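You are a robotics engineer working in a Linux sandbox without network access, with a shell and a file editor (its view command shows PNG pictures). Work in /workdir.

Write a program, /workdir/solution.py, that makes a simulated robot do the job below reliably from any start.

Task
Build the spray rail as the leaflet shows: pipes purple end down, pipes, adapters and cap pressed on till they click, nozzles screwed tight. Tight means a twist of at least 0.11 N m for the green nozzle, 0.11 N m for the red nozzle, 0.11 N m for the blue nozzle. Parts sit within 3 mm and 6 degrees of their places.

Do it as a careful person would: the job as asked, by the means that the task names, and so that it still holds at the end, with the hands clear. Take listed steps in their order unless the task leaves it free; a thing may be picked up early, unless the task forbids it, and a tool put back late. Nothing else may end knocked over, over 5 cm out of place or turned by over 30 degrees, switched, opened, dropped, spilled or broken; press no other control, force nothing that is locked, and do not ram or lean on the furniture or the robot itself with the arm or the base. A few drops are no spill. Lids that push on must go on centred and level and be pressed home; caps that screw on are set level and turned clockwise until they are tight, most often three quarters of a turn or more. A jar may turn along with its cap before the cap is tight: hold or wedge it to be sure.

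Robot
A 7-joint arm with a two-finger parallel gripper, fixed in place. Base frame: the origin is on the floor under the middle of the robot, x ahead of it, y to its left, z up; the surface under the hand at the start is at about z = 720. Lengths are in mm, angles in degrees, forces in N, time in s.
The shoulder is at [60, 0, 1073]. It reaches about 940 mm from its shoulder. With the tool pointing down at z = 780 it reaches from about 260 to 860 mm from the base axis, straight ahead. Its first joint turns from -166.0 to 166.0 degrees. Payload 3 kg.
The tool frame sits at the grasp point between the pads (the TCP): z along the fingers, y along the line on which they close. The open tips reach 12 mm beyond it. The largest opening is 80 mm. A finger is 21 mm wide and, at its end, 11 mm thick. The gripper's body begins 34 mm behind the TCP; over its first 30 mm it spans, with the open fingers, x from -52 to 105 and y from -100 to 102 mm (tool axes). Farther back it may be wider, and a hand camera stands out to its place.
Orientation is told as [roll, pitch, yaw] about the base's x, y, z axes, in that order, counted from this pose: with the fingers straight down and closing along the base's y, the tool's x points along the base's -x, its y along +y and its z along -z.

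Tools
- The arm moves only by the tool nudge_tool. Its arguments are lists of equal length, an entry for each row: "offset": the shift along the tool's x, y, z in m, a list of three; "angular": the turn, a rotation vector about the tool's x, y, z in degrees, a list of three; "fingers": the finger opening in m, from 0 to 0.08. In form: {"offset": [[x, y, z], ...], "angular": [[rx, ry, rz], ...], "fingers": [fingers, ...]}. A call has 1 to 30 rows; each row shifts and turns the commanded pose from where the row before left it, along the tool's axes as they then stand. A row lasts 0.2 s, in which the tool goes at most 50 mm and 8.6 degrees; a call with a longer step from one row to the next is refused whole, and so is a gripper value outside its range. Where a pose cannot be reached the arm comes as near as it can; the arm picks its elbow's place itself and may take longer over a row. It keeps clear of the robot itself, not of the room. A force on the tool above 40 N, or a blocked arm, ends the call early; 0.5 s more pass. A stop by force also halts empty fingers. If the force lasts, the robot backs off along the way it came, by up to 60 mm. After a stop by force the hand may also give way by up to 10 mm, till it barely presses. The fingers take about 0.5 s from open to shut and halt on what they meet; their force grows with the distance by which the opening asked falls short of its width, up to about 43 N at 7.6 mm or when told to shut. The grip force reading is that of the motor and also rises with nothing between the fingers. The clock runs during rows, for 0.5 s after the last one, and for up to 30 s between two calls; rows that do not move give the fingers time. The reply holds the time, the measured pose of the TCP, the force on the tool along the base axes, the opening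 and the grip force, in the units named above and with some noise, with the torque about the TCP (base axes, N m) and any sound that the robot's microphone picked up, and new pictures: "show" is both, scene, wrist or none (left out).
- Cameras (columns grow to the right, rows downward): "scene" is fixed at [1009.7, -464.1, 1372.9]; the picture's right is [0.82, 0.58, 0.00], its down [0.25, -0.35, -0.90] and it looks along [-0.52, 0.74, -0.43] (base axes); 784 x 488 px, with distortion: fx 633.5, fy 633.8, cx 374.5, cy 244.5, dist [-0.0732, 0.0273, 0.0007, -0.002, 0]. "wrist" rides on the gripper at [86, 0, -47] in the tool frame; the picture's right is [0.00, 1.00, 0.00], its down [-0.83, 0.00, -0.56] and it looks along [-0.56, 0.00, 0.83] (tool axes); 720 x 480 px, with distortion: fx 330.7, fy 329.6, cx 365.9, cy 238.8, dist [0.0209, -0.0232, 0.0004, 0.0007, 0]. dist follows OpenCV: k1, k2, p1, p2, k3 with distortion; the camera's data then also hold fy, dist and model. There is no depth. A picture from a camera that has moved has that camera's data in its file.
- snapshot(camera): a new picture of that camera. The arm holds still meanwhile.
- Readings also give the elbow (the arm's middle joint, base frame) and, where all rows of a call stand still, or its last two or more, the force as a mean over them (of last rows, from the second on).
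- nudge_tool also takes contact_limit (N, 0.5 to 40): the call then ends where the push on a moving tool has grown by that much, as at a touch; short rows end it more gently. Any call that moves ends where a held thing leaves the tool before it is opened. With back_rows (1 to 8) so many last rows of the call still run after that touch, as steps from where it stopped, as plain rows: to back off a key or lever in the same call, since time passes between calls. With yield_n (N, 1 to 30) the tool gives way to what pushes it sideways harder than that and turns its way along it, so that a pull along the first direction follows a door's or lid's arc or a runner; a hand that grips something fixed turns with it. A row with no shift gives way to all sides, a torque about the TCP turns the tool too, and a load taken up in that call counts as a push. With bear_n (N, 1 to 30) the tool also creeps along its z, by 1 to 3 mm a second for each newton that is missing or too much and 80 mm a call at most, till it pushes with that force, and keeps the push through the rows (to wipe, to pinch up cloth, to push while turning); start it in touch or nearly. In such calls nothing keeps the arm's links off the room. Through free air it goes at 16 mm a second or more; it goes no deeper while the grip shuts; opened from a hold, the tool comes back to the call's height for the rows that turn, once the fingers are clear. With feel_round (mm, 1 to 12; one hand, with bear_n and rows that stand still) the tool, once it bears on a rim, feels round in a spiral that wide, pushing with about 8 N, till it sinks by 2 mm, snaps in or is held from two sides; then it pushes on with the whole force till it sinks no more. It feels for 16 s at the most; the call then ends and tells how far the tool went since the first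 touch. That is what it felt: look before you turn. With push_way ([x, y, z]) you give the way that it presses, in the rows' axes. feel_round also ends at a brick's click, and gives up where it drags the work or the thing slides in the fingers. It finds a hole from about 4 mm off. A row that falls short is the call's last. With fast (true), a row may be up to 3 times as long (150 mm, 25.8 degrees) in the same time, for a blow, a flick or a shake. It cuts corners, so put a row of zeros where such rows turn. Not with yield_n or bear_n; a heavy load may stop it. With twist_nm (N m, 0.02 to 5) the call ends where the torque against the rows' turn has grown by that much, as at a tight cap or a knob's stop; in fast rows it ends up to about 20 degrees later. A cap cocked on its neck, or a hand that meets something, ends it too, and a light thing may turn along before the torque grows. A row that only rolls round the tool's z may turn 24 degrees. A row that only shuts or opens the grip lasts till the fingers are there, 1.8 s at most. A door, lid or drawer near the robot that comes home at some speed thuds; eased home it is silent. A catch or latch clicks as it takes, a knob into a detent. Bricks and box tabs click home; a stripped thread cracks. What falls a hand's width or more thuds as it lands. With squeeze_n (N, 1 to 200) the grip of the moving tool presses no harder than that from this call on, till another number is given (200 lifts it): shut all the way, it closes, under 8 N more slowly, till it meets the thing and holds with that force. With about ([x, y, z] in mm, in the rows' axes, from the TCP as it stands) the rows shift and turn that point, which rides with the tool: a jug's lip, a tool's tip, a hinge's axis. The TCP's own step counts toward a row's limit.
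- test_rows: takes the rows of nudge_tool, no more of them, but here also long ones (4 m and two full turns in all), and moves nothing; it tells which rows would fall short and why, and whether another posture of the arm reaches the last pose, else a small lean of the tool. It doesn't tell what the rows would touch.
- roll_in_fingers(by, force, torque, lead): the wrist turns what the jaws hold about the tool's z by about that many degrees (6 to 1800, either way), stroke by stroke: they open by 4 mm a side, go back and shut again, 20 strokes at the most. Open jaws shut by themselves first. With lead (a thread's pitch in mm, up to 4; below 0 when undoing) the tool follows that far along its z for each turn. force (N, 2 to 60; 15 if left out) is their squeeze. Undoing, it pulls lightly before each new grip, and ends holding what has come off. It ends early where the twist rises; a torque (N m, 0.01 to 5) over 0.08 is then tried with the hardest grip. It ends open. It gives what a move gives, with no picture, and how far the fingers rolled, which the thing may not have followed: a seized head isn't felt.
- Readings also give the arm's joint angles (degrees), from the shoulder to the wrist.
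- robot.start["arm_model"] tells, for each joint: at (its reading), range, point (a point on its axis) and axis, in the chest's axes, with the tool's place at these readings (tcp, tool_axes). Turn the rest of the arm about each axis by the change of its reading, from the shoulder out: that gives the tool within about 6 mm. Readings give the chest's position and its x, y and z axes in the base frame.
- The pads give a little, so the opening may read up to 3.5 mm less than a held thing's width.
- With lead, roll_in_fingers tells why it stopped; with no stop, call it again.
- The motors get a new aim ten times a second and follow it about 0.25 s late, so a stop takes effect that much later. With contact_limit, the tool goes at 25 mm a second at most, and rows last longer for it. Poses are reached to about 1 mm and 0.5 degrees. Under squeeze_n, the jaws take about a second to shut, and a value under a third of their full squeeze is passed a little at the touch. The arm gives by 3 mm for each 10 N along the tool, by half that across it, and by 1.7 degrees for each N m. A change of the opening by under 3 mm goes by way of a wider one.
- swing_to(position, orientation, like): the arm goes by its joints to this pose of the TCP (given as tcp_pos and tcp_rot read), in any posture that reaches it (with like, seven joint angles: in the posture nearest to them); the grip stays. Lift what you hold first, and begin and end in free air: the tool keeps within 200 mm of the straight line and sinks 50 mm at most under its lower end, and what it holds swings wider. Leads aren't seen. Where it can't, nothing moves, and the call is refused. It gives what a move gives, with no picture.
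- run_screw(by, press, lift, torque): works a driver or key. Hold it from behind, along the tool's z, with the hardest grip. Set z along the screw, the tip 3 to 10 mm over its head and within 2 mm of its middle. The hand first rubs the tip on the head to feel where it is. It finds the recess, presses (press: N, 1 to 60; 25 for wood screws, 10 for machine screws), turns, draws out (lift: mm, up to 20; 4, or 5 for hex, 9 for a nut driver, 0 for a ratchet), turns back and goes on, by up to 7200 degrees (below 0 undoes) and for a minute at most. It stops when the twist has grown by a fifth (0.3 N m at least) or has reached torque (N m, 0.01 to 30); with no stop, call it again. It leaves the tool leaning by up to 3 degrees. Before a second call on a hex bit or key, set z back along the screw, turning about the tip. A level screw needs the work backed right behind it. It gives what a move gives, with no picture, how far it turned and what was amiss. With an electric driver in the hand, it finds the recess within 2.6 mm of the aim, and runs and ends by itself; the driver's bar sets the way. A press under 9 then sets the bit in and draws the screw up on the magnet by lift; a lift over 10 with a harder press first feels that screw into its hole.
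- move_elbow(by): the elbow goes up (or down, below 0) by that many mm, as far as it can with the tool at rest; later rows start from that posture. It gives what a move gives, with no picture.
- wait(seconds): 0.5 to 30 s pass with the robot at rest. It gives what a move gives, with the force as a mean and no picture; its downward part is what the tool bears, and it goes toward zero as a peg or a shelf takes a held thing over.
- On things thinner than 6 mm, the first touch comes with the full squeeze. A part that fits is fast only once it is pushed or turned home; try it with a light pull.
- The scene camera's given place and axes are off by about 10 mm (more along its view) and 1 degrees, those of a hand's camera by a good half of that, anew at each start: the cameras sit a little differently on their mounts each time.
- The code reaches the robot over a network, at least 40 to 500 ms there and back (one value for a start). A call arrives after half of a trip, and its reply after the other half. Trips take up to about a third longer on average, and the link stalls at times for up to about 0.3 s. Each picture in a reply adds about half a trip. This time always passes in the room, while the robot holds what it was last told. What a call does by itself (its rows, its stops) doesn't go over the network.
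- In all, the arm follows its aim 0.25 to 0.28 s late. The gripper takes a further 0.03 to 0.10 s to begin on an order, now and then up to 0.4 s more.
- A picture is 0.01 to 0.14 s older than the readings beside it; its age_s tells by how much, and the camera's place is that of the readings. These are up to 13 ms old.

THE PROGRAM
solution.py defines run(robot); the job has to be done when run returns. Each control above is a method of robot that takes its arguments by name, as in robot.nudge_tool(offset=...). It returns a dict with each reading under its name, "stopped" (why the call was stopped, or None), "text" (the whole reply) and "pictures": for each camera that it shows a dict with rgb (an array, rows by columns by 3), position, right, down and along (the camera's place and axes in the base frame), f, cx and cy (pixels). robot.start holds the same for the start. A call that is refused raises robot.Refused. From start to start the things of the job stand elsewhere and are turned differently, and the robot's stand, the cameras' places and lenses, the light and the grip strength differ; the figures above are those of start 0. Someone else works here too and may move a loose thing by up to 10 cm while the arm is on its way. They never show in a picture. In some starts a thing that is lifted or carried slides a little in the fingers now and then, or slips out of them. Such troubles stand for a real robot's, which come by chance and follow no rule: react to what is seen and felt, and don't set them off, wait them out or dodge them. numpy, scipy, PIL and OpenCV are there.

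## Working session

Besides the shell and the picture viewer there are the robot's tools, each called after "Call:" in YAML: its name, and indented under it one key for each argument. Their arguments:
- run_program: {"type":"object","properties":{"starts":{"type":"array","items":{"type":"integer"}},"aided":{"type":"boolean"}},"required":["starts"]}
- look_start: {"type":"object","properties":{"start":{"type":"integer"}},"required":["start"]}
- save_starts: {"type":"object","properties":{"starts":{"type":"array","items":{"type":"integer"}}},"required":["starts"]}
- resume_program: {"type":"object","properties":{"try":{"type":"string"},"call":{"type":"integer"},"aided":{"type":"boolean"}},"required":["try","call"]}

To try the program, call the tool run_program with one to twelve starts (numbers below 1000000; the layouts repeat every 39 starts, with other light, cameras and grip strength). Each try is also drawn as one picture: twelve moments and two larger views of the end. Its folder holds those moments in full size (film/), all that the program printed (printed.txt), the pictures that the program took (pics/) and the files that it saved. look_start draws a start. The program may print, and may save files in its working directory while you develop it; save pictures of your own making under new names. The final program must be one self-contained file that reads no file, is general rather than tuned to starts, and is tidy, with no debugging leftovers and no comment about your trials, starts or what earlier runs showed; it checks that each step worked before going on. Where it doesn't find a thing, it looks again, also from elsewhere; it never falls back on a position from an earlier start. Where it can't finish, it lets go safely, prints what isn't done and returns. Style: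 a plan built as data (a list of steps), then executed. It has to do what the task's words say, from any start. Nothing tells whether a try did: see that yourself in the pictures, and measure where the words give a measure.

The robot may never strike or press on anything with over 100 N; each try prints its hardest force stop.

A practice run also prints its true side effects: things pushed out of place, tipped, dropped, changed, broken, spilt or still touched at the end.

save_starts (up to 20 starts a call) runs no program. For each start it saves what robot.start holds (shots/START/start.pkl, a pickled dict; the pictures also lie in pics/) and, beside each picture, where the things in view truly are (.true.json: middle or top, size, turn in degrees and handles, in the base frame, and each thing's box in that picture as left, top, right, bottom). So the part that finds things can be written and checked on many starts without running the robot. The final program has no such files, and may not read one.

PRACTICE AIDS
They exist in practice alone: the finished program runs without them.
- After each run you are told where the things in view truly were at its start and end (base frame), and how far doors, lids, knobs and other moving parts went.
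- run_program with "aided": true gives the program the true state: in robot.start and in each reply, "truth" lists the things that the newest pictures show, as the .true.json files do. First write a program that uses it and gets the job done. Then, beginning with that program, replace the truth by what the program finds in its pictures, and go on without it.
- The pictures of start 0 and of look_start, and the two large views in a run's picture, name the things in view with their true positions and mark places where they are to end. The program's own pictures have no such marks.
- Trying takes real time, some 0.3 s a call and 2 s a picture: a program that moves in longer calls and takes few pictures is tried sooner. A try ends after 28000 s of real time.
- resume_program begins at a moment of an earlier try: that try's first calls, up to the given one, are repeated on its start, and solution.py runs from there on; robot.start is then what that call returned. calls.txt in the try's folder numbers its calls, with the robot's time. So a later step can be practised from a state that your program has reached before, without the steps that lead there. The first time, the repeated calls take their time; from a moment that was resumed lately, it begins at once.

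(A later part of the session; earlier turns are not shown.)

```bash
cd /workdir; ls; wc -l src/*.py; cat build.sh; cat sl
```

```text
V0.pkl
build.sh
calib0.py
cam0.py
dev.py
devlib.py
dry.py
exp_head.py
lib0.py
lib1.py
meas.py
pics
runs
shots
sl
solution.py
src
start0
sub.py
t.py
t1.py
t2.py
t_rail.py
tight.py
truthlib.py
v
why.py
x.py
   83 src/a_base.py
  112 src/b_view.py
   80 src/c_rail.py
   64 src/d_calib.py
  117 src/e_shape.py
  128 src/f_fit.py
  135 src/g_bench.py
  117 src/h_parts.py
  154 src/j_plan.py
  147 src/k_arm.py
  189 src/l_scene.py
  175 src/m_hand.py
  327 src/n_work.py
 1828 total
#!/bin/bash
# usage: build.sh [extra.py ...]   (dev build with logging)
cd /workdir; cat src/*.py dev.py "$@" > solution.py; python -c "import ast;ast.parse(open('solution.py').read())"
#!/bin/bash
# short log
grep -v "^c" /workdir/runs/$1/log.txt | grep -v "snap \|CHECK True\|^       " | cut -c1-${2:-210}
```

```bash
cd /workdir; cat src/a_base.py src/j_plan.py
```

```text
"""Builds the spray rail: pipes, adapters, screens, nozzles and cap, in the order of the leaflet.

Lengths are in mm, angles in degrees, forces in N. Every part is a solid of revolution; its pose is
the middle of its lower end (its foot) and the direction of its axis.
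"""
import copy
from dataclasses import dataclass, replace

import cv2
import numpy as np
from scipy.optimize import least_squares
from scipy.spatial.transform import Rotation

UP = np.array([0.0, 0.0, 1.0])
TOOL_DOWN = np.diag([-1.0, 1.0, -1.0])
SHOULDER = np.array([60.0, 0.0, 1073.0])
TABLE_Z = 720.0


class Trouble(Exception):
    """A step did not work out; the text says what was seen or felt."""


# ---------------------------------------------------------------- geometry

def unit(v):
    return v / np.maximum(np.linalg.norm(v, axis=-1, keepdims=True), 1e-9)


def turn(vector):
    return Rotation.from_rotvec(vector, degrees=True).as_matrix()


def turn_vector(matrix):
    return Rotation.from_matrix(matrix).as_rotvec(degrees=True)


def level(angle):
    """The horizontal unit vector at this angle from the base's x."""
    return np.array([np.cos(np.radians(angle)), np.sin(np.radians(angle)), 0.0])


def bearing(v):
    return np.degrees(np.arctan2(v[1], v[0]))


def angle_between(a, b):
    return np.degrees(np.arctan2(np.linalg.norm(np.cross(a, b)), a @ b))


def shortest_turn(a, b):
    """The rotation vector that takes direction a to direction b."""
    return unit(np.cross(a, b)) * angle_between(a, b)


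def at_height(point, z):
    return np.array([point[0], point[1], z], float)


def attitude(heading, pitch=0.0):
    """Tool axes: the hand's camera looks towards the heading; a positive pitch lifts the camera."""
    return turn(heading * UP) @ turn([0.0, pitch, 0.0]) @ TOOL_DOWN


def heading_and_lean(position, axes):
    """Splits tool axes into a heading, unwrapped to suit the last joint, and a lean from the vertical."""
    lean = shortest_turn(-UP, axes[:, 2])
    heading = turn_vector(turn(-lean) @ axes @ TOOL_DOWN)[2]
    outward = bearing(position - SHOULDER)
    return outward + (heading - outward + 135) % 360 - 135, lean


def reach_margin(position, axes):
    """How far (mm, or degrees for the last joint) a pose is inside what the arm can do."""
    flange = position - 207 * axes[:, 2] - SHOULDER
    along = flange @ axes[:, 2]
    across = np.linalg.norm(flange - along * axes[:, 2])
    stretch = np.hypot(along, across - 88)
    heading = heading_and_lean(position, axes)[0] - bearing(position - SHOULDER)
    inner = min(np.linalg.norm(flange[:2]), np.linalg.norm((position - SHOULDER)[:2])) - 240
    return min(705 - stretch, inner, heading + 105, 195 - heading)


# ---------------------------------------------------------------- choosing grips

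BODY_BLOCKS = [(-27, 27, -100, 102, -60, -34), (-32, 32, -100, 102, -110, -60), (-55, -28, -16, 16, -86, -45),
               (74, 109, -13, 13, -86, -49), (30, 80, -10, 10, -100, -70)]
# Balls (x, y, z, radius): the bulges of the gripper's housing, its plug, the flange's side arm and the wrist.
BODY_BALLS = np.array([(0, 56, -78.5, 55), (0, -54, -84, 53.5), (0, -80, -112, 16), (40, 40, -132, 32), (58, 58, -132, 28)]
                      + [(0, 0, z, 56) for z in range(-115, -290, -25)])
# Balls (to the left of the wrist, back towards the elbow, radius) round the forearm.
FOREARM_BALLS = np.array([(-5, 0, 66), (40, 0, 66), (85, 0, 66), (85, 70, 55), (55, 150, 60), (0, 230, 70)])
ELBOW_SWINGS = (-22, 0, 22)
BODY = np.vstack([block_points(block, 9 - block[5] / 8) for block in BODY_BLOCKS] + [BODY_BALLS[:, :3]])
FINGER = np.vstack([block_points(block, 7) for block in FINGER_BLOCKS])
MARGINS = np.r_[np.full(2 * len(FINGER), 1.5), np.full(len(BODY) - len(BODY_BALLS), 3.5), BODY_BALLS[:, 3] + 3.5,
                np.tile(FOREARM_BALLS[:, 2] + 3.5, len(ELBOW_SWINGS))]
# If need be, the hand goes this much nearer to things that cannot be knocked over.
FIRM_ALLOWANCE = 3.0
WIDTHS = {"pipe": 26.7, "adapter": 33.4, "cap": 33.4, "nozzle": 25.0, "screen": 16.0}


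def forearm_points(position, axes):
    """The middles of the forearm's balls, with the elbow up or swung to either side."""
    along, forearm = axes[:, 2], position - SHOULDER
    for _ in range(3):
        left = unit(np.cross(forearm, along))
        wrist = position - 210 * along - 88 * np.cross(along, left)
        reach = wrist - SHOULDER
        length = np.linalg.norm(reach)
        bend = np.arccos(min((length ** 2 + 393 ** 2 - 327 ** 2) / (2 * length * 393), 1)) + np.radians(12)
        forearm = np.cos(bend) * reach / length - np.sin(bend) * unit(UP - reach * reach[2] / length ** 2)
    balls = wrist + FOREARM_BALLS[:, :2] @ [left, -forearm] - position
    return position + np.vstack(balls @ turn(np.outer(ELBOW_SWINGS, along)))


def hand_points(position, axes, opening):
    """Points on the fingers, the gripper's body and the forearm; each needs its margin of room."""
    finger = FINGER + [0, opening / 2, 0]
    return np.vstack([position + np.vstack([finger, finger * [1, -1, 1], BODY]) @ axes.T, forearm_points(position, axes)])


def clearances(position, axes, obstacles, opening):
    """For each obstacle near it, how much more room the hand has than it needs."""
    points = hand_points(position, axes, opening)
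    return np.array([(thing.distance(points) - MARGINS).min() for thing in obstacles] + [100])


def room(position, axes, obstacles, opening=80):
    return clearances(position, axes, obstacles, opening).min()


def lean_of(axes):
    return angle_between(axes[:, 2], -UP)


def tool_pose(held, target, spin):
    """The tool pose that puts a held part at a target pose, turned by spin about the part's axis."""
    def frame(axis, side):
        side = unit(side - (side @ axis) * axis)
        return np.c_[np.cross(side, axis), side, axis]

    side = np.cross(UP, target.axis) if abs(target.axis[2]) < 0.999 else np.array([0.0, 1.0, 0.0])
    axes = turn(spin * target.axis) @ frame(target.axis, side) @ frame(held.axis, np.array([0.0, 1.0, 0.0])).T
    return target.foot - axes @ held.foot, axes


def realign(axes, held, target):
    """The tool pose nearest to these axes that puts a held part at a target pose."""
    axes = turn(shortest_turn(axes @ held.axis, target.axis)) @ axes
    return target.foot - axes @ held.foot, axes


@dataclass
class Stance:
    """A pose of the hand at a part, with the opening that it has room for and how awkward it is."""
    cost: float
    position: np.ndarray
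    axes: np.ndarray
    opening: float


def stances(held, target, width, obstacles, lift, most_lean=70):
    """The poses, best first, in which the hand could hold a part at a target pose and lift it from there."""
    poses = [tool_pose(held, target, spin) for spin in range(0, 360, 10)]
    poses = [(position, axes, min(reach_margin(position, axes), reach_margin(position + lift * UP, axes)))
             for position, axes in poses if lean_of(axes) <= most_lean and abs(axes[2, 1]) < 0.45]
    poses = [pose for pose in poses if pose[2] >= 0]
    obstacles, found = [thing for thing in obstacles if thing.distance(target.foot + 130 * UP) < 330], []
    for slack in (16, 9):
        if not poses:
            break
        points = np.array([hand_points(position, axes, width + slack) for position, axes, _ in poses])
        spares = np.array([(thing.distance(points) - MARGINS).min(1) for thing in obstacles]).T
        least = (spares + [FIRM_ALLOWANCE * thing.firm for thing in obstacles]).min(1)
        for (position, axes, reach), spare, tightest in zip(poses, spares, least):
            if tightest >= 0:
                sight = np.linspace(position + 40 * UP + axes @ CAMERA_MOUNT, target.at(8), 12)[:-1]
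                blind = any(thing.distance(sight).min() < 4 for thing in obstacles)
                wrist_turn = abs(heading_and_lean(position, axes)[0] - bearing(position - SHOULDER) - 45)
                crowding = (np.maximum(12 - spare, 0) ** 2).sum() / 10 + 8 * (slack < 16) + 30 * (spare.min() < 0)
                cost = crowding + 0.15 * max(40 - reach, 0) + 30 * abs(axes[2, 1]) + 4 * blind + 0.01 * wrist_turn
                found.append(Stance(cost, position, axes, width + slack))
        poses = [pose for pose, tightest in zip(poses, least) if -4 < tightest < 0]
    return sorted(found, key=lambda stance: stance.cost)


def slant_cost(lean):
    return 0.3 * lean + lean ** 2 / 100


def grips(part):
    """Ways to hold a part as it rests now, the easiest first: their awkwardness, and the part's pose in tool axes."""
    shape, tilt, found = part.shape, part.pose.tilt, []
    lying, inverted = 45 < tilt < 135, tilt >= 135
    for slant in np.r_[-180:180:10, -15:16:10]:
        lean = abs(tilt - abs(slant))
        if lean > 62 or (lying and abs(slant) > 75):
            continue
        axis = np.array([np.sin(np.radians(slant)), 0, -np.cos(np.radians(slant))])
        across = np.array([-axis[2], 0, axis[0]])
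        heights = {"pipe": [shape.height - 11, shape.height - 4], "adapter": [20, 25], "cap": [20, 26],
                   "nozzle": [17.5, 22], "screen": [30, 33] if abs(slant) < 35 else [25, 29]}[shape.kind]
        offsets = np.sign(slant) * np.array([0, 3.5, 7, 10]) if lying else (0, -4, 4)
        for order, height in enumerate([9] if inverted else heights):
            for offset in offsets:
                cost = slant_cost(lean) + 10 * order + abs(offset) * (0.5 if lying else 2.5)
                found.append((cost, Pose(offset * across - height * axis, axis)))
    return sorted(found, key=lambda grip: grip[0])


def awkwardness(part, obstacles):
    """The cost of the easiest way to pick a part up."""
    least = np.inf
    for cost, grip in grips(part):
        if cost < least:
            picks = stances(grip, part.pose, WIDTHS[part.shape.kind], obstacles, 130)
            least = min([least] + [cost + pick.cost for pick in picks])
    return least


def eased(grip, angle):
    """A grip as if the part stood this much nearer to the line of the fingers."""
    return Pose(grip.foot, turn(angle * unit(shortest_turn(grip.axis, -UP))) @ grip.axis)


def turning_range(position, obstacles, opening):
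    """The highest and lowest heading of the widest sweep that the upright hand can make at a place."""
    headings = bearing(position - SHOULDER) + np.arange(-65, 156, 5)
    free = [reach_margin(position, attitude(heading)) > 0 and room(position, attitude(heading), obstacles, opening) > 2
            for heading in headings]
    first, last = best_run(np.where(free, 1, -100))
    if last - first < 7:
        raise Trouble("there is no room to turn the hand")
    return headings[last - 1], headings[first]
```

```bash
cd /workdir; cat src/l_scene.py
```

```text
# ---------------------------------------------------------------- keeping track of the bench

# Camera places for a survey: u, v, height over the table, heading from the rail's v, tilt from straight down.
SURVEY = [(-230, -290, 330, 0, 20), (-270, -30, 350, -70, 15), (-20, -120, 340, -50, 0), (0, -340, 300, 0, 45),
          (230, -290, 330, 10, 20), (280, -50, 350, 80, 15), (150, 80, 350, 160, 15), (-150, 80, 350, 160, 15),
          (-60, -120, 350, 90, 30), (0, -130, 280, 0, 30)]
LOOKING_Z = 970.0


def raised(position, axes, z):
    """A pose lifted to a height, or as near to it as the arm reaches."""
    while z > position[2] and reach_margin(at_height(position, z), axes) < 0:
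        z -= 5
    return at_height(position, max(z, position[2])), axes


class Scene:
    """What is known of the bench and of each part, the looking that keeps it true, and the ways across it."""

    def __init__(self, arm, parts):
        self.arm, self.parts = arm, parts
        self.calibration = None
        self.bench = None

    @property
    def load(self):
        return next((part for part in self.parts if part.grip), None)

    def missing(self):
        return [part for part in self.parts if not part.pose and not part.grip]

    def loose(self):
        return [part for part in self.parts if part.pose and not part.fitted]

    def part_obstacles(self, *without):
        return [thing for part in self.parts if part.pose and part not in without for thing in part.obstacles()]

    def obstacles(self, *without):
        return self.bench.obstacles + self.part_obstacles(*without)

    def matcher(self, views, *without):
        return Matcher(views, self.bench.rail_body + self.part_obstacles(*without))

    def is_open_way(self, poses, floor):
        """Whether the hand and its load pass everything and stay above a height."""
        obstacles, load = self.obstacles() + [slab(self.bench.rail, 2000, 2000, floor)], self.load
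        for position, axes in poses:
            if room(position, axes, obstacles, self.arm.opening or 35) < 12:
                return False
            if load:
                core = load.grip.from_tool(position, axes).at(np.linspace(0, load.shape.height, 6)[:, None])
                if min(thing.distance(core).min() for thing in obstacles) < load.shape.radius + 8:
                    return False
        return True

    def go_over(self, position, axes):
        """Rises as far as needed and crosses to above a pose; if it can, higher than any loose part, wherever that is."""
        tallest = max([60] + [part.shape.height for part in self.parts if not part.fitted and not part.grip])
        ways = [(z, RAIL_BOARD_Z + tallest - 8) for z in range(800, 1200, 15)]
        for z, floor in ways + [(z, TABLE_Z) for z in range(1050, 800, -25)]:
            start, end = raised(*self.arm.pose, z), raised(position, axes, z)
            if self.is_open_way([start] + poses_between(start, end, 25), floor):
                break
        else:
            raise Trouble("there is no open way across the bench")
        if start[0][2] > self.arm.position[2] + 1:
            self.arm.move_freely(*start, step=30)
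        self.arm.move_freely(*end)
        self.arm.raise_elbow()

    def go_to(self, position, axes):
        self.go_over(position, axes)
        if self.arm.position[2] > position[2] + 8:
            self.arm.move_freely(position, axes, step=25)

    def look(self):
        view = self.arm.picture()
        return view.correct(*self.calibration) if self.calibration else view

    def look_from(self, camera, heading, tilt):
        """A wrist picture from as near to a viewpoint high over the work as the arm reaches."""
        outward = bearing(camera - SHOULDER)
        heading = outward + np.clip((heading - outward + 135) % 360 - 135, -90, 180)
        easy = at_height(SHOULDER + 480 * level(outward), camera[2])
        for share in np.linspace(0, 1, 21):
            position, axes = camera_pose(camera + share * (easy - camera), heading, tilt)
            position[2] = max(position[2], LOOKING_Z)
            if reach_margin(position, axes) > 5 and (not self.bench or room(position, axes, self.obstacles()) > 15):
                break
        (self.go_to if self.bench else self.arm.move_freely)(position, axes)
        return self.look()

    def survey_views(self, rail, shift=0.0):
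        return [self.look_from(rail.point(u + shift, v, TABLE_Z + height), rail.angle + 90 + heading, tilt)
                for u, v, height, heading, tilt in SURVEY]

    def find_rail_roughly(self):
        """Looks where the fixed camera shows the rail, and failing that all round."""
        _, rail = find_rail([View(self.arm.robot.start["pictures"]["scene"])])
        viewpoints = [(rail.point(0, -60, TABLE_Z + 350), rail.angle + 90)] if rail else []
        viewpoints += [(at_height(480 * level(angle), TABLE_Z + 350), angle) for angle in (60, 30, 0, -30, -60)]
        finds = []
        for camera, heading in viewpoints:
            finds.append(find_rail([self.look_from(camera, heading, 15)]))
            if finds[-1][0] > 0.75:
                break
        _, rail = max(finds, key=lambda find: find[0])
        if not rail:
            raise Trouble("the rail is nowhere in view")
        return rail

    def measure_bench(self, rough):
        """Calibrates the hand's camera and measures the bench, in pictures from round the rail. Gives the pictures."""
        self.calibration = None
        views = self.survey_views(rough)
        matches = Matches(views)
        self.calibration = (matches.mount_error(), np.median([view.cast for view in views], 0))
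        views = [view.correct(*self.calibration) for view in views]
        _, rail = find_rail(views)
        if rail and np.linalg.norm(rail.middle - rough.middle) > 60:
            views += self.survey_views(rail)
        self.bench = Bench(views, rail or rough, matches.points(self.calibration[0]))
        return views

    def survey(self):
        """Measures the bench and finds the parts, looking again from other places if need be."""
        rough = self.find_rail_roughly()
        try:
            views = self.measure_bench(rough)
        except Trouble as trouble:
            print(f"Looking again: {trouble}")
            views = self.measure_bench(Frame(rough.point(50, -30), rough.angle + 8))
        self.search(views)
        if self.missing():
            self.search(self.survey_views(self.bench.rail, 70))

    def search(self, views, least=LIKELY):
        search(views, self.bench, self.missing(), self.part_obstacles(), least)
        twins = [part for part in self.loose() if part.paint == "charcoal"]
        if len(twins) == 2 and twins[0].lightness > twins[1].lightness:
            twins[0].pose, twins[1].pose = twins[1].pose, twins[0].pose
            twins[0].lightness, twins[1].lightness = twins[1].lightness, twins[0].lightness

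    def find(self, part, near):
        """Looks for a part from three sides of where it was last, and then all over the bench."""
        part.pose = part.grip = None
        self.arm.opening = 80
        outward = bearing(near - SHOULDER)
        views = [self.look_from(at_height(near, TABLE_Z + 330) - 110 * level(heading), heading, 12)
                 for heading in outward + np.array([-80, 40, 160])]
        self.search(views, SURE)
        for shift in (0, 70):
            if not part.pose:
                self.search(views + self.survey_views(self.bench.rail, shift))

    def check(self):
        """Takes a picture and follows the loose parts that it shows well. Tells whether all were still there."""
        view, gone = self.look(), []
        for part in self.loose():
            matcher = self.matcher([view], part)
            if any(seen.share > 0.7 and seen.scale > 0.8 for seen in matcher.sightings(part.shape, part.pose)):
                pose = matcher.fit(part.shape, part.pose, rest_freedoms(part.pose, 3))
                score = matcher.likeness(part.shape, pose)
                if score < 0.14:
                    gone.append((part, part.pose.at(part.shape.height / 2)))
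                elif score > LIKELY and np.linalg.norm(view.position - pose.foot) < 260:
                    part.pose = pose
        for part, _ in gone:
            part.pose = None
        for part, place in gone:
            if not part.pose:
                self.find(part, place)
        return not gone

    def free_spots(self, near):
        """Places on the table with room all round and in easy reach, the best first."""
        (left, right), (front, _) = self.bench.limits
        places = self.bench.rail.grid((left + 100, right - 100), (front + 70, 60), 20, TABLE_Z).reshape(-1, 3)
        things = [thing for thing in self.obstacles() if thing.top > TABLE_Z + 1]
        space = np.min([thing.distance(places + z * UP) for thing in things for z in (5, 40)], 0)
        stretch = np.abs(np.linalg.norm((places - SHOULDER)[:, :2], axis=1) - 500)
        cost = np.maximum(130 - space, 0) + np.maximum(stretch - 90, 0) + 0.05 * np.linalg.norm(places - near, axis=1)
        spots = []
        for index in np.argsort(cost):
            if space[index] > 45 and all(np.linalg.norm(places[index] - spot) > 90 for spot in spots):
                spots.append(places[index])
        return spots[:3]
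```

```bash
cd /workdir; cat src/m_hand.py
```

```text
# ---------------------------------------------------------------- fetching parts

HOVER = 40.0
LYING_RESTS = [(18, level(angle)) for angle in range(0, 360, 45)]


@dataclass
class Carry:
    """How to take a part somewhere: the grip, the hand's stances at both ends, and the pose that is aimed at."""
    cost: float
    grip: Pose
    pick: Stance
    place: Stance
    target: Pose
    easing: float


class Hand:
    """Takes hold of parts, carries them and lets them go."""

    def __init__(self, arm, scene):
        self.arm, self.scene = arm, scene
        self.blocked = []

    def was_blocked(self, stance):
        return any(np.linalg.norm(stance.position - position) < 15 and np.linalg.norm(turn_vector(axes.T @ stance.axes)) < 15
                   for position, axes in self.blocked)

    def reachable(self, options):
        """The first of the best few stances that the arm can get into and out of."""
        options = [stance for stance in options if not self.was_blocked(stance)]
        return next((stance for stance in options[:5] if self.arm.can_reach(
            raised(stance.position, stance.axes, stance.position[2] + 130), (stance.position, stance.axes))), None)

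    def plan(self, part, targets, most_lean, most_easing=0.0):
        """The least awkward way to take a part to one of some poses, if there is any."""
        obstacles, width, best = self.scene.obstacles(part), WIDTHS[part.shape.kind], None
        for grip_cost, grip in grips(part):
            endings = [(target, easing, abs(angle_between(grip.axis, -UP) - easing - target.tilt))
                       for target in targets for easing in np.unique([0, most_easing / 2, most_easing])]
            endings = [(grip_cost + slant_cost(lean) + 2 * easing, target, easing)
                       for target, easing, lean in endings if lean <= most_lean + 0.1]
            picks = None
            for cost, target, easing in sorted(endings, key=lambda ending: ending[0]):
                if best and cost >= best.cost:
                    break
                picks = stances(grip, part.pose, width, obstacles, 130) if picks is None else picks
                places = picks and stances(eased(grip, easing), target, width, obstacles, 60)
                if places and not (best and cost + picks[0].cost + places[0].cost >= best.cost):
                    pick, place = self.reachable(picks), self.reachable(places)
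                    if pick and place and not (best and cost + pick.cost + place.cost >= best.cost):
                        best = Carry(cost + pick.cost + place.cost, grip, pick, place, target, easing)
        return best

    def holds(self, part):
        width = WIDTHS[part.shape.kind]
        return self.arm.opening == 0 and 0.5 * width < self.arm.gap < width + 2.5

    def take(self, part, grip, stance):
        """Goes to a part, looks at it twice on the way down and shuts the fingers on it."""
        arm, scene = self.arm, self.scene
        scene.go_over(stance.position + 110 * UP, stance.axes)
        arm.opening = stance.opening
        for height in (55, 0):
            if not scene.check():
                raise Trouble("something has been moved")
            position, axes = realign(stance.axes, grip, part.pose)
            if height:
                arm.move_freely(position + height * UP, axes, step=15)
        self.close_in(part, position, axes)

    def close_in(self, part, position, axes):
        """Goes down over a part by feel. A pose in which the hand meets something is not planned again."""
        self.blocked.append((position, axes))
        self.arm.settle(position + 22 * UP, axes, 2.0, contact_limit=4)
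        self.arm.settle(position, axes, 1.0, contact_limit=4)
        self.blocked.pop()
        self.shut_on(part)

    def shut_on(self, part):
        self.arm.set_fingers(0, squeeze_n=15 if part.shape.kind == "screen" else 200)
        if not self.holds(part):
            raise Trouble(f"the fingers shut to {self.arm.gap:.0f} mm")
        grip = part.pose.in_tool(*self.arm.pose)
        part.grip, part.pose = Pose(grip.foot * [1, 0, 1], unit(grip.axis * [1, 0, 1])), None

    def lift(self):
        """Draws the held part straight up, off any peg."""
        if not self.arm.move(self.arm.position + 26 * UP, step=5, contact_limit=12):
            raise Trouble("it did not come up freely")

    def hover(self, part, pose, axes, easing=0.0):
        """Holds the part above a pose and sees whether it has slid in the fingers. Gives the picture."""
        self.scene.go_to(*realign(axes, eased(part.grip, easing), Pose(pose.at(0) + HOVER * UP, pose.axis)))
        view = self.scene.look()
        if not self.holds(part):
            raise Trouble("it is no longer in the fingers")
        matcher, (position, axes), shape = Matcher([view]), self.arm.pose, part.shape
        expected, fits = part.grip.from_tool(position, axes), []
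        along, across, pivot = expected.axis, np.cross(axes[:, 1], expected.axis), axes[:, 1]
        lever = expected.at(shape.height / 2) - position
        for trust, shifts, turns in ((1.0, [1.2 * across], []), (0.9, [12 * along], []), (0.75, [12 * along], [12 * pivot]),
                                     (0.62, [10 * across, 16 * along], [30 * pivot])):
            pose = matcher.fit(shape, expected, freedoms(shifts, turns, lever), 4)
            fits.append((trust * matcher.likeness(shape, pose), pose))
        score, pose = max(fits, key=lambda fit: fit[0])
        if score < 0.08:
            raise Trouble("it does not sit properly in the fingers")
        part.grip = pose.in_tool(position, axes)
        return view

    def open(self, part, opening):
        part.pose, part.grip = part.grip.from_tool(*self.arm.pose), None
        self.arm.set_fingers(opening)

    def let_go(self, part, opening):
        """Opens the fingers where they are and rises clear of the part."""
        self.open(part, opening)
        self.arm.move_freely(self.arm.position + 55 * UP, step=12)

    def set_down(self, part, target, stance, easing):
        """Puts the held part on the table and sees where it has come to rest."""
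        self.hover(part, target, stance.axes, easing)
        position, axes = realign(stance.axes, eased(part.grip, easing), target)
        self.arm.move_freely(position + 20 * UP, axes, step=10)
        self.arm.move(position - 2 * UP * (target.tilt < 45), axes, step=2, contact_limit=3.5)
        self.let_go(part, stance.opening)
        part.pose = Pose(at_height(part.pose.foot, TABLE_Z + part.shape.radius * (target.tilt > 45)), target.axis)
        self.scene.check()

    def restage(self, part):
        """Moves a part to a free place, upright, or lying if it stood on its head. Tells whether it could."""
        shape = part.shape
        rests = [(0, UP)] if part.pose.tilt < 135 else LYING_RESTS
        most_easing = 0.4 * np.degrees(np.arctan2(2 * shape.corners[1, 0], shape.height)) * (part.pose.tilt > 45)
        for spot in self.scene.free_spots(part.pose.foot):
            carry = self.plan(part, [Pose(spot + z * UP, axis) for z, axis in rests], 62, most_easing)
            if carry:
                self.take(part, carry.grip, carry.pick)
                self.lift()
                self.set_down(part, carry.target, carry.place, carry.easing)
                return True
        return False

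    def put_aside(self, part):
        """Stands the held part on a free place, or lays it there if the grip does not allow that."""
        for z, axis in [(0, UP)] + LYING_RESTS:
            for spot in self.scene.free_spots(self.arm.position):
                target = Pose(spot + z * UP, axis)
                stance = self.reachable(stances(part.grip, target, WIDTHS[part.shape.kind], self.scene.obstacles(), 60, 80))
                if stance:
                    return self.set_down(part, target, stance, 0)
        raise Trouble("there is no place to put it down")

    def make_room_round(self, part):
        """Moves the nearest neighbour of a part away."""
        neighbours = [(np.linalg.norm(other.pose.foot - part.pose.foot), other) for other in self.scene.loose()]
        neighbours = sorted([pair for pair in neighbours if pair[1] is not part], key=lambda pair: pair[0])
        if not any(distance < 160 and self.restage(other) for distance, other in neighbours):
            self.scene.find(part, part.pose.foot)
            raise Trouble("the hand has no room to take it")

    def fetch(self, part, seat, most_lean):
        """Takes a part in a grip that suits its seat, moving it or its neighbours first if need be."""
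        for _ in range(4):
            carry = self.plan(part, [seat], most_lean)
            if carry:
                self.take(part, carry.grip, carry.pick)
                self.lift()
                return carry.place
            if not self.restage(part):
                self.make_room_round(part)
        raise Trouble("it cannot be taken in a grip that suits its place")
```

```bash
cd /workdir; cat src/n_work.py
```

```text
# ---------------------------------------------------------------- fitting parts

# How far a part's foot goes below the top of the one under it, and how far the hand may lean to fit it.
SEAT_DEPTHS = {"pipe": 19.0, "adapter": 18.2, "cap": 18.5, "screen": 24.2, "nozzle": 12.0}
MOST_LEAN = {"pipe": 30, "adapter": 50, "cap": 50, "screen": 60, "nozzle": 50}
THREAD_LENGTH, THREAD_PITCH, FREE_TURN = 4.4, 1.5, 850.0
NOZZLE_GRIP = 13.2
SEATED_TWIST, LEAST_TWIST, AIMED_TWIST = 0.085, 0.13, 0.155
TIGHTENING_PUSH = 24.0


@dataclass(eq=False)
class Joint:
    """A part, the one that it goes on or into, and its pose when it is home."""
    part: Part
    mate: Part
    seat: Pose

    @property
    def depth(self):
        return SEAT_DEPTHS[self.part.shape.kind]

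    @property
    def begun(self):
        """Whether the part already rests in or on its mate."""
        pose = self.part.pose
        return bool(pose) and pose.tilt < 10 and np.linalg.norm(pose.foot - self.seat.foot) < self.depth + 5


def upper_end(part):
    """The end of a fitted part that stays in sight."""
    return part.shape.above(part.shape.height - {"pipe": 28, "screen": 2}.get(part.shape.kind, 50))


class Fitter:
    """Puts parts on the rail."""

    def __init__(self, arm, scene):
        self.arm, self.scene, self.hand = arm, scene, Hand(arm, scene)

    def is_shut_in_later(self, joint, joints):
        """Whether the parts that go on the rail before it would leave the hand too little room at a part."""
        part, earlier = joint.part, joints[:joints.index(joint)]
        built = [thing for other in earlier for thing in replace(other.part, pose=other.seat).obstacles()]
        if min([thing.distance(part.pose.foot + 70 * UP) for thing in built], default=999) > 200:
            return False
        fixed = self.scene.bench.obstacles
        return awkwardness(part, fixed + built) >= min(awkwardness(part, fixed) + 12, 150)

    def keep_in_reach(self, joint, joints):
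        """Moves a part away from the rail now if it could not be taken there when its turn comes."""
        for _ in range(3):
            try:
                if not joint.part.pose or not self.is_shut_in_later(joint, joints) or self.hand.restage(joint.part):
                    return
                self.hand.make_room_round(joint.part)
            except Trouble as trouble:
                print(f"{joint.part.name}: {trouble}")
                self.recover(joint)

    def sight_mate(self, joint, view, pose):
        """Moves a joint's seat to where a picture shows the mate, with the part at a pose in front of it."""
        shape, mate = joint.part.shape, upper_end(joint.mate)
        matcher = Matcher([view], [cylinder(pose, shape.radius + 1, shape.height)])
        seen = matcher.fit(mate, joint.mate.pose, level_freedoms(2.5))
        if matcher.likeness(mate, seen) > LIKELY:
            joint.seat = Pose(at_height(seen.foot, joint.seat.foot[2]), UP)

    def depth_reached(self, joint):
        return joint.depth - joint.part.grip.from_tool(*self.arm.pose).foot[2] + joint.seat.foot[2]

    def offer(self, joint):
        """Fetches a part and sets it into its place with a light push. Gives the hand's stance."""
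        arm, part, kind = self.arm, joint.part, joint.part.shape.kind
        short_of_seat = {"screen": 8.0, "nozzle": THREAD_LENGTH}.get(kind, 0.0)
        stance = self.hand.fetch(part, Pose(joint.seat.at(short_of_seat), UP), MOST_LEAN[kind])
        view = self.hand.hover(part, Pose(joint.seat.at(joint.depth), UP), stance.axes)
        self.sight_mate(joint, view, part.grip.from_tool(*arm.pose))
        position, axes = realign(stance.axes, part.grip, joint.seat)
        arm.settle(position + (joint.depth + 5) * UP, axes)
        arm.sounds.clear()
        arm.bear(4 if kind == "screen" else 6, 10)
        if self.depth_reached(joint) < 3 and self.hand.holds(part):
            arm.bear(8, 3, feel_round=4)
        if not self.hand.holds(part):
            raise Trouble("it left the fingers")
        if self.depth_reached(joint) < 2.5:
            raise Trouble("it did not go in")
        return stance

    def regrip(self, joint):
        """Takes hold of a part that rests in its place. Gives the hand's stance."""
        part = joint.part
        carry = self.hand.plan(part, [joint.seat], 30)
        if not carry:
            raise Trouble("the hand has no room to take it again")
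        self.arm.opening = carry.pick.opening
        self.scene.go_to(carry.pick.position + 40 * UP, carry.pick.axes)
        self.hand.close_in(part, carry.pick.position, carry.pick.axes)
        self.arm.sounds.clear()
        return carry.pick

    def sight_part(self, joint):
        """Looks for a part in its place and notes its pose. Gives its height above the seat, or None."""
        part, shape, view = joint.part, upper_end(joint.part), self.scene.look()
        matcher = Matcher([view])
        pose = matcher.fit(shape, Pose(joint.seat.at(joint.depth / 2), UP), freedoms([(joint.depth / 2 + 4) * UP]))
        pose = matcher.fit(shape, pose, freedoms([2 * view.tool[1][:, 1], 2 * UP]))
        part.pose = pose if matcher.likeness(shape, pose) > LIKELY else None
        return pose.foot[2] - joint.seat.foot[2] if part.pose else None

    def confirm(self, joint, highest):
        height = self.sight_part(joint)
        if height is None:
            raise Trouble("it is not to be seen in its place")
        if height > highest:
            raise Trouble(f"it stands {height:.1f} mm too high")

    def resists_pull(self):
        arm, start = self.arm, self.arm.position
        arm.move(start + 8 * UP, step=1, contact_limit=5)
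        resisted = bool(arm.stopped) and arm.position[2] < start[2] + 2.5
        arm.bear(6, 10)
        arm.ramp_push(20)
        arm.ease_off()
        return resisted

    def press(self, joint):
        """Presses a pipe, an adapter or the cap on till it clicks. One that binds is let go, so that it can right itself."""
        arm = self.arm
        stance = self.regrip(joint) if joint.begun else self.offer(joint)
        for force in (13, 20, 26, 30):
            arm.bear(force, 6)
            if arm.heard("snap", "click"):
                break
        depth = self.depth_reached(joint)
        arm.ease_off()
        home = arm.heard("snap", "click") or (depth > joint.depth - 3 and self.resists_pull())
        if home or depth > 8:
            self.hand.let_go(joint.part, stance.opening)
            self.confirm(joint, 3 if home else joint.depth)
        if not home:
            raise Trouble("it did not click")

    def push_on_top(self, part, force):
        """Pushes on a part in its place with the shut fingers."""
        arm = self.arm
        arm.set_fingers(3)
        self.scene.go_to(part.top + 20 * UP, attitude(turning_range(part.top + 12 * UP, self.scene.obstacles(part), 3)[0] - 15))
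        arm.bear(4, 10)
        arm.ramp_push(force)
        arm.ease_off()
        arm.move_freely(arm.position + 55 * UP, step=12)
        arm.set_fingers(32)

    def drop(self, joint):
        """Lets a screen slide into its adapter; one that sticks is pushed down."""
        arm = self.arm
        if joint.begun:
            self.push_on_top(joint.part, 4)
        else:
            stance = self.offer(joint)
            arm.ease_off()
            self.hand.let_go(joint.part, stance.opening)
        self.confirm(joint, 4.5)

    def screw(self, joint):
        """Sets a nozzle on its thread, runs it down stroke by stroke and tightens it."""
        arm, part, resumed = self.arm, joint.part, joint.begun
        if not resumed:
            stance = self.offer(joint)
            arm.ease_off()
            self.hand.let_go(part, stance.opening)
            self.confirm(joint, joint.depth - 2)
        opening, place = WIDTHS["nozzle"] + 12, joint.seat.at(NOZZLE_GRIP)
        first, last = turning_range(place, self.scene.obstacles(part), opening)
        arm.opening = opening
        self.scene.go_to(place + 40 * UP, attitude(first))
        arm.settle(place + THREAD_LENGTH * UP, attitude(first), 1.5, contact_limit=4)
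        turned, seated = 0.0, False
        while turned < 1800:
            self.grip_nozzle(part, place + max(THREAD_LENGTH - THREAD_PITCH * turned / 360, 0) * UP, first)
            if seated:
                twist = self.tighten(first - last)
                if twist > LEAST_TWIST:
                    self.hand.let_go(part, opening)
                    self.push_on_top(part, 20)
                    return self.confirm(joint, 2.5)
                seated = twist > 0.05
            else:
                free = 0 if resumed else np.clip(FREE_TURN - turned, 0, first - last)
                seated = not (arm.roll(free, 15, bear_n=4, twist_nm=SEATED_TWIST)
                              and arm.roll(first - last - free, 6, bear_n=4, twist_nm=SEATED_TWIST))
            turned += max(first - arm.heading, 30)
            self.hand.open(part, opening)
            arm.roll(arm.heading - (first + last) / 2, 23)
            arm.raise_elbow()
            arm.roll(arm.heading - first, 23)
        raise Trouble("it keeps turning without getting tight")

    def grip_nozzle(self, part, position, heading):
        self.arm.settle(position, attitude(heading), 0.8)
        part.pose = Pose(position - NOZZLE_GRIP * UP, UP)
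        self.hand.shut_on(part)

    def tighten(self, sweep):
        """Turns the held nozzle in small steps, pressing so that the adapter stays put. Gives the twist that it took."""
        arm, twists = self.arm, []
        arm.bear(7, 5)
        arm.ramp_push(TIGHTENING_PUSH)
        start = arm.position[2]
        for _ in range(int(min(sweep, 60) / 3)):
            arm.roll(3, 1.5, bear_n=TIGHTENING_PUSH)
            twists.append(arm.twist)
            slipping = arm.position[2] < start - 3
            if slipping or (len(twists) >= 5 and np.mean(twists[-5:]) > AIMED_TWIST):
                break
        arm.ease_off()
        return np.mean(twists[-5:] if len(twists) < 14 else twists[-9:])

    def recover(self, joint):
        """After a trouble: frees the hand, and finds out where the part is now."""
        arm, hand, load = self.arm, self.hand, self.scene.load
        if load and hand.holds(load):
            try:
                hand.lift()
                return hand.put_aside(load)
            except Trouble as trouble:
                print(f"{load.name}: {trouble}")
                load = self.scene.load
        if load and hand.holds(load):
            arm.move(at_height(arm.position, TABLE_Z), step=5, contact_limit=3.5)
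        near = arm.position
        arm.set_fingers(max(arm.opening, arm.gap + 12, 32))
        arm.move(*raised(*arm.pose, arm.position[2] + 40), step=10)
        if load:
            load.grip = None
        if not joint.part.pose and np.linalg.norm((near - joint.seat.foot)[:2]) < 60:
            self.sight_part(joint)
        for part in {joint.part, load} - {None}:
            if not part.pose:
                self.scene.find(part, near)


# ---------------------------------------------------------------- the plan

@dataclass(frozen=True)
class Step:
    """What to do with a part, and at which socket, counted from the inlet."""
    action: str
    part: str
    socket: int


PLAN = [
    Step("press", "short riser", 1), Step("press", "long riser", 0),
    Step("press", "stub pipe", 3), Step("press", "medium riser", 2),
    Step("press", "purple adapter", 1), Step("press", "black adapter", 0), Step("press", "grey adapter", 2),
    Step("drop", "first screen", 0), Step("drop", "second screen", 1), Step("drop", "third screen", 2),
    Step("screw", "red nozzle", 1), Step("screw", "blue nozzle", 2), Step("screw", "green nozzle", 0),
    Step("press", "flush cap", 3),
]
ATTEMPTS = 6


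def kit():
    """The parts by name. Of the two charcoal adapters, the darker is listed first."""
    charcoal = adapter("charcoal")
    parts = [Part(name, pipe(length), "purple")
             for name, length in (("long riser", 125), ("medium riser", 100), ("short riser", 75), ("stub pipe", 52))]
    parts += [Part("purple adapter", adapter("purple"), "purple"), Part("black adapter", charcoal, "charcoal"),
              Part("grey adapter", charcoal, "charcoal"), Part("flush cap", CAP, "white")]
    parts += [Part(f"{paint} nozzle", nozzle(paint), paint) for paint in ("red", "green", "blue")]
    parts += [Part(f"{number} screen", SCREEN, "yellow") for number in ("first", "second", "third")]
    return {part.name: part for part in parts}


def joints_of(plan, parts, bench):
    """For each step, the joint that it makes. A nozzle's seat is counted from the screen, but it goes on the adapter."""
    tops = [Part("socket", SOCKET, "white", Pose(at_height(floor, SOCKET_RIM_Z - SOCKET.height), UP))
            for floor in bench.sockets]
    heights, joints = [SOCKET_RIM_Z] * len(tops), []
    for step in plan:
        part = parts[step.part]
        seat = Pose(at_height(bench.sockets[step.socket], heights[step.socket] - SEAT_DEPTHS[part.shape.kind]), UP)
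        joints.append(Joint(part, tops[step.socket], seat))
        heights[step.socket] = seat.foot[2] + part.shape.height
        if part.shape.kind != "screen":
            tops[step.socket] = part
    return joints


def execute(step, joint, fitter):
    for _ in range(ATTEMPTS):
        try:
            if not joint.part.pose:
                fitter.scene.find(joint.part, fitter.scene.bench.rail.middle)
            if not joint.part.pose:
                break
            getattr(fitter, step.action)(joint)
            joint.part.pose, joint.part.fitted = joint.seat, True
            if fitter.arm.came_apart:
                fitter.push_on_top(joint.part, 28)
            return
        except Trouble as trouble:
            print(f"{step.part}: {trouble}")
            fitter.recover(joint)
    raise Trouble(f"the {step.part} could not be fitted")


def run(robot):
    arm, parts = Arm(robot), kit()
    scene = Scene(arm, list(parts.values()))
    try:
        scene.survey()
        fitter = Fitter(arm, scene)
        joints = joints_of(PLAN, parts, scene.bench)
        for joint in joints:
            fitter.keep_in_reach(joint, joints)
        for step, joint in zip(PLAN, joints):
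            execute(step, joint, fitter)
    except Trouble as trouble:
        print(f"Stopped: {trouble}")
    arm.set_fingers(max(arm.opening, 40))
    arm.move(*raised(*arm.pose, 1050), step=20)
    left = [step.part for step in PLAN if not parts[step.part].fitted]
    print(f"Not done: {', '.join(left)}" if left else "The spray rail is built.")
```

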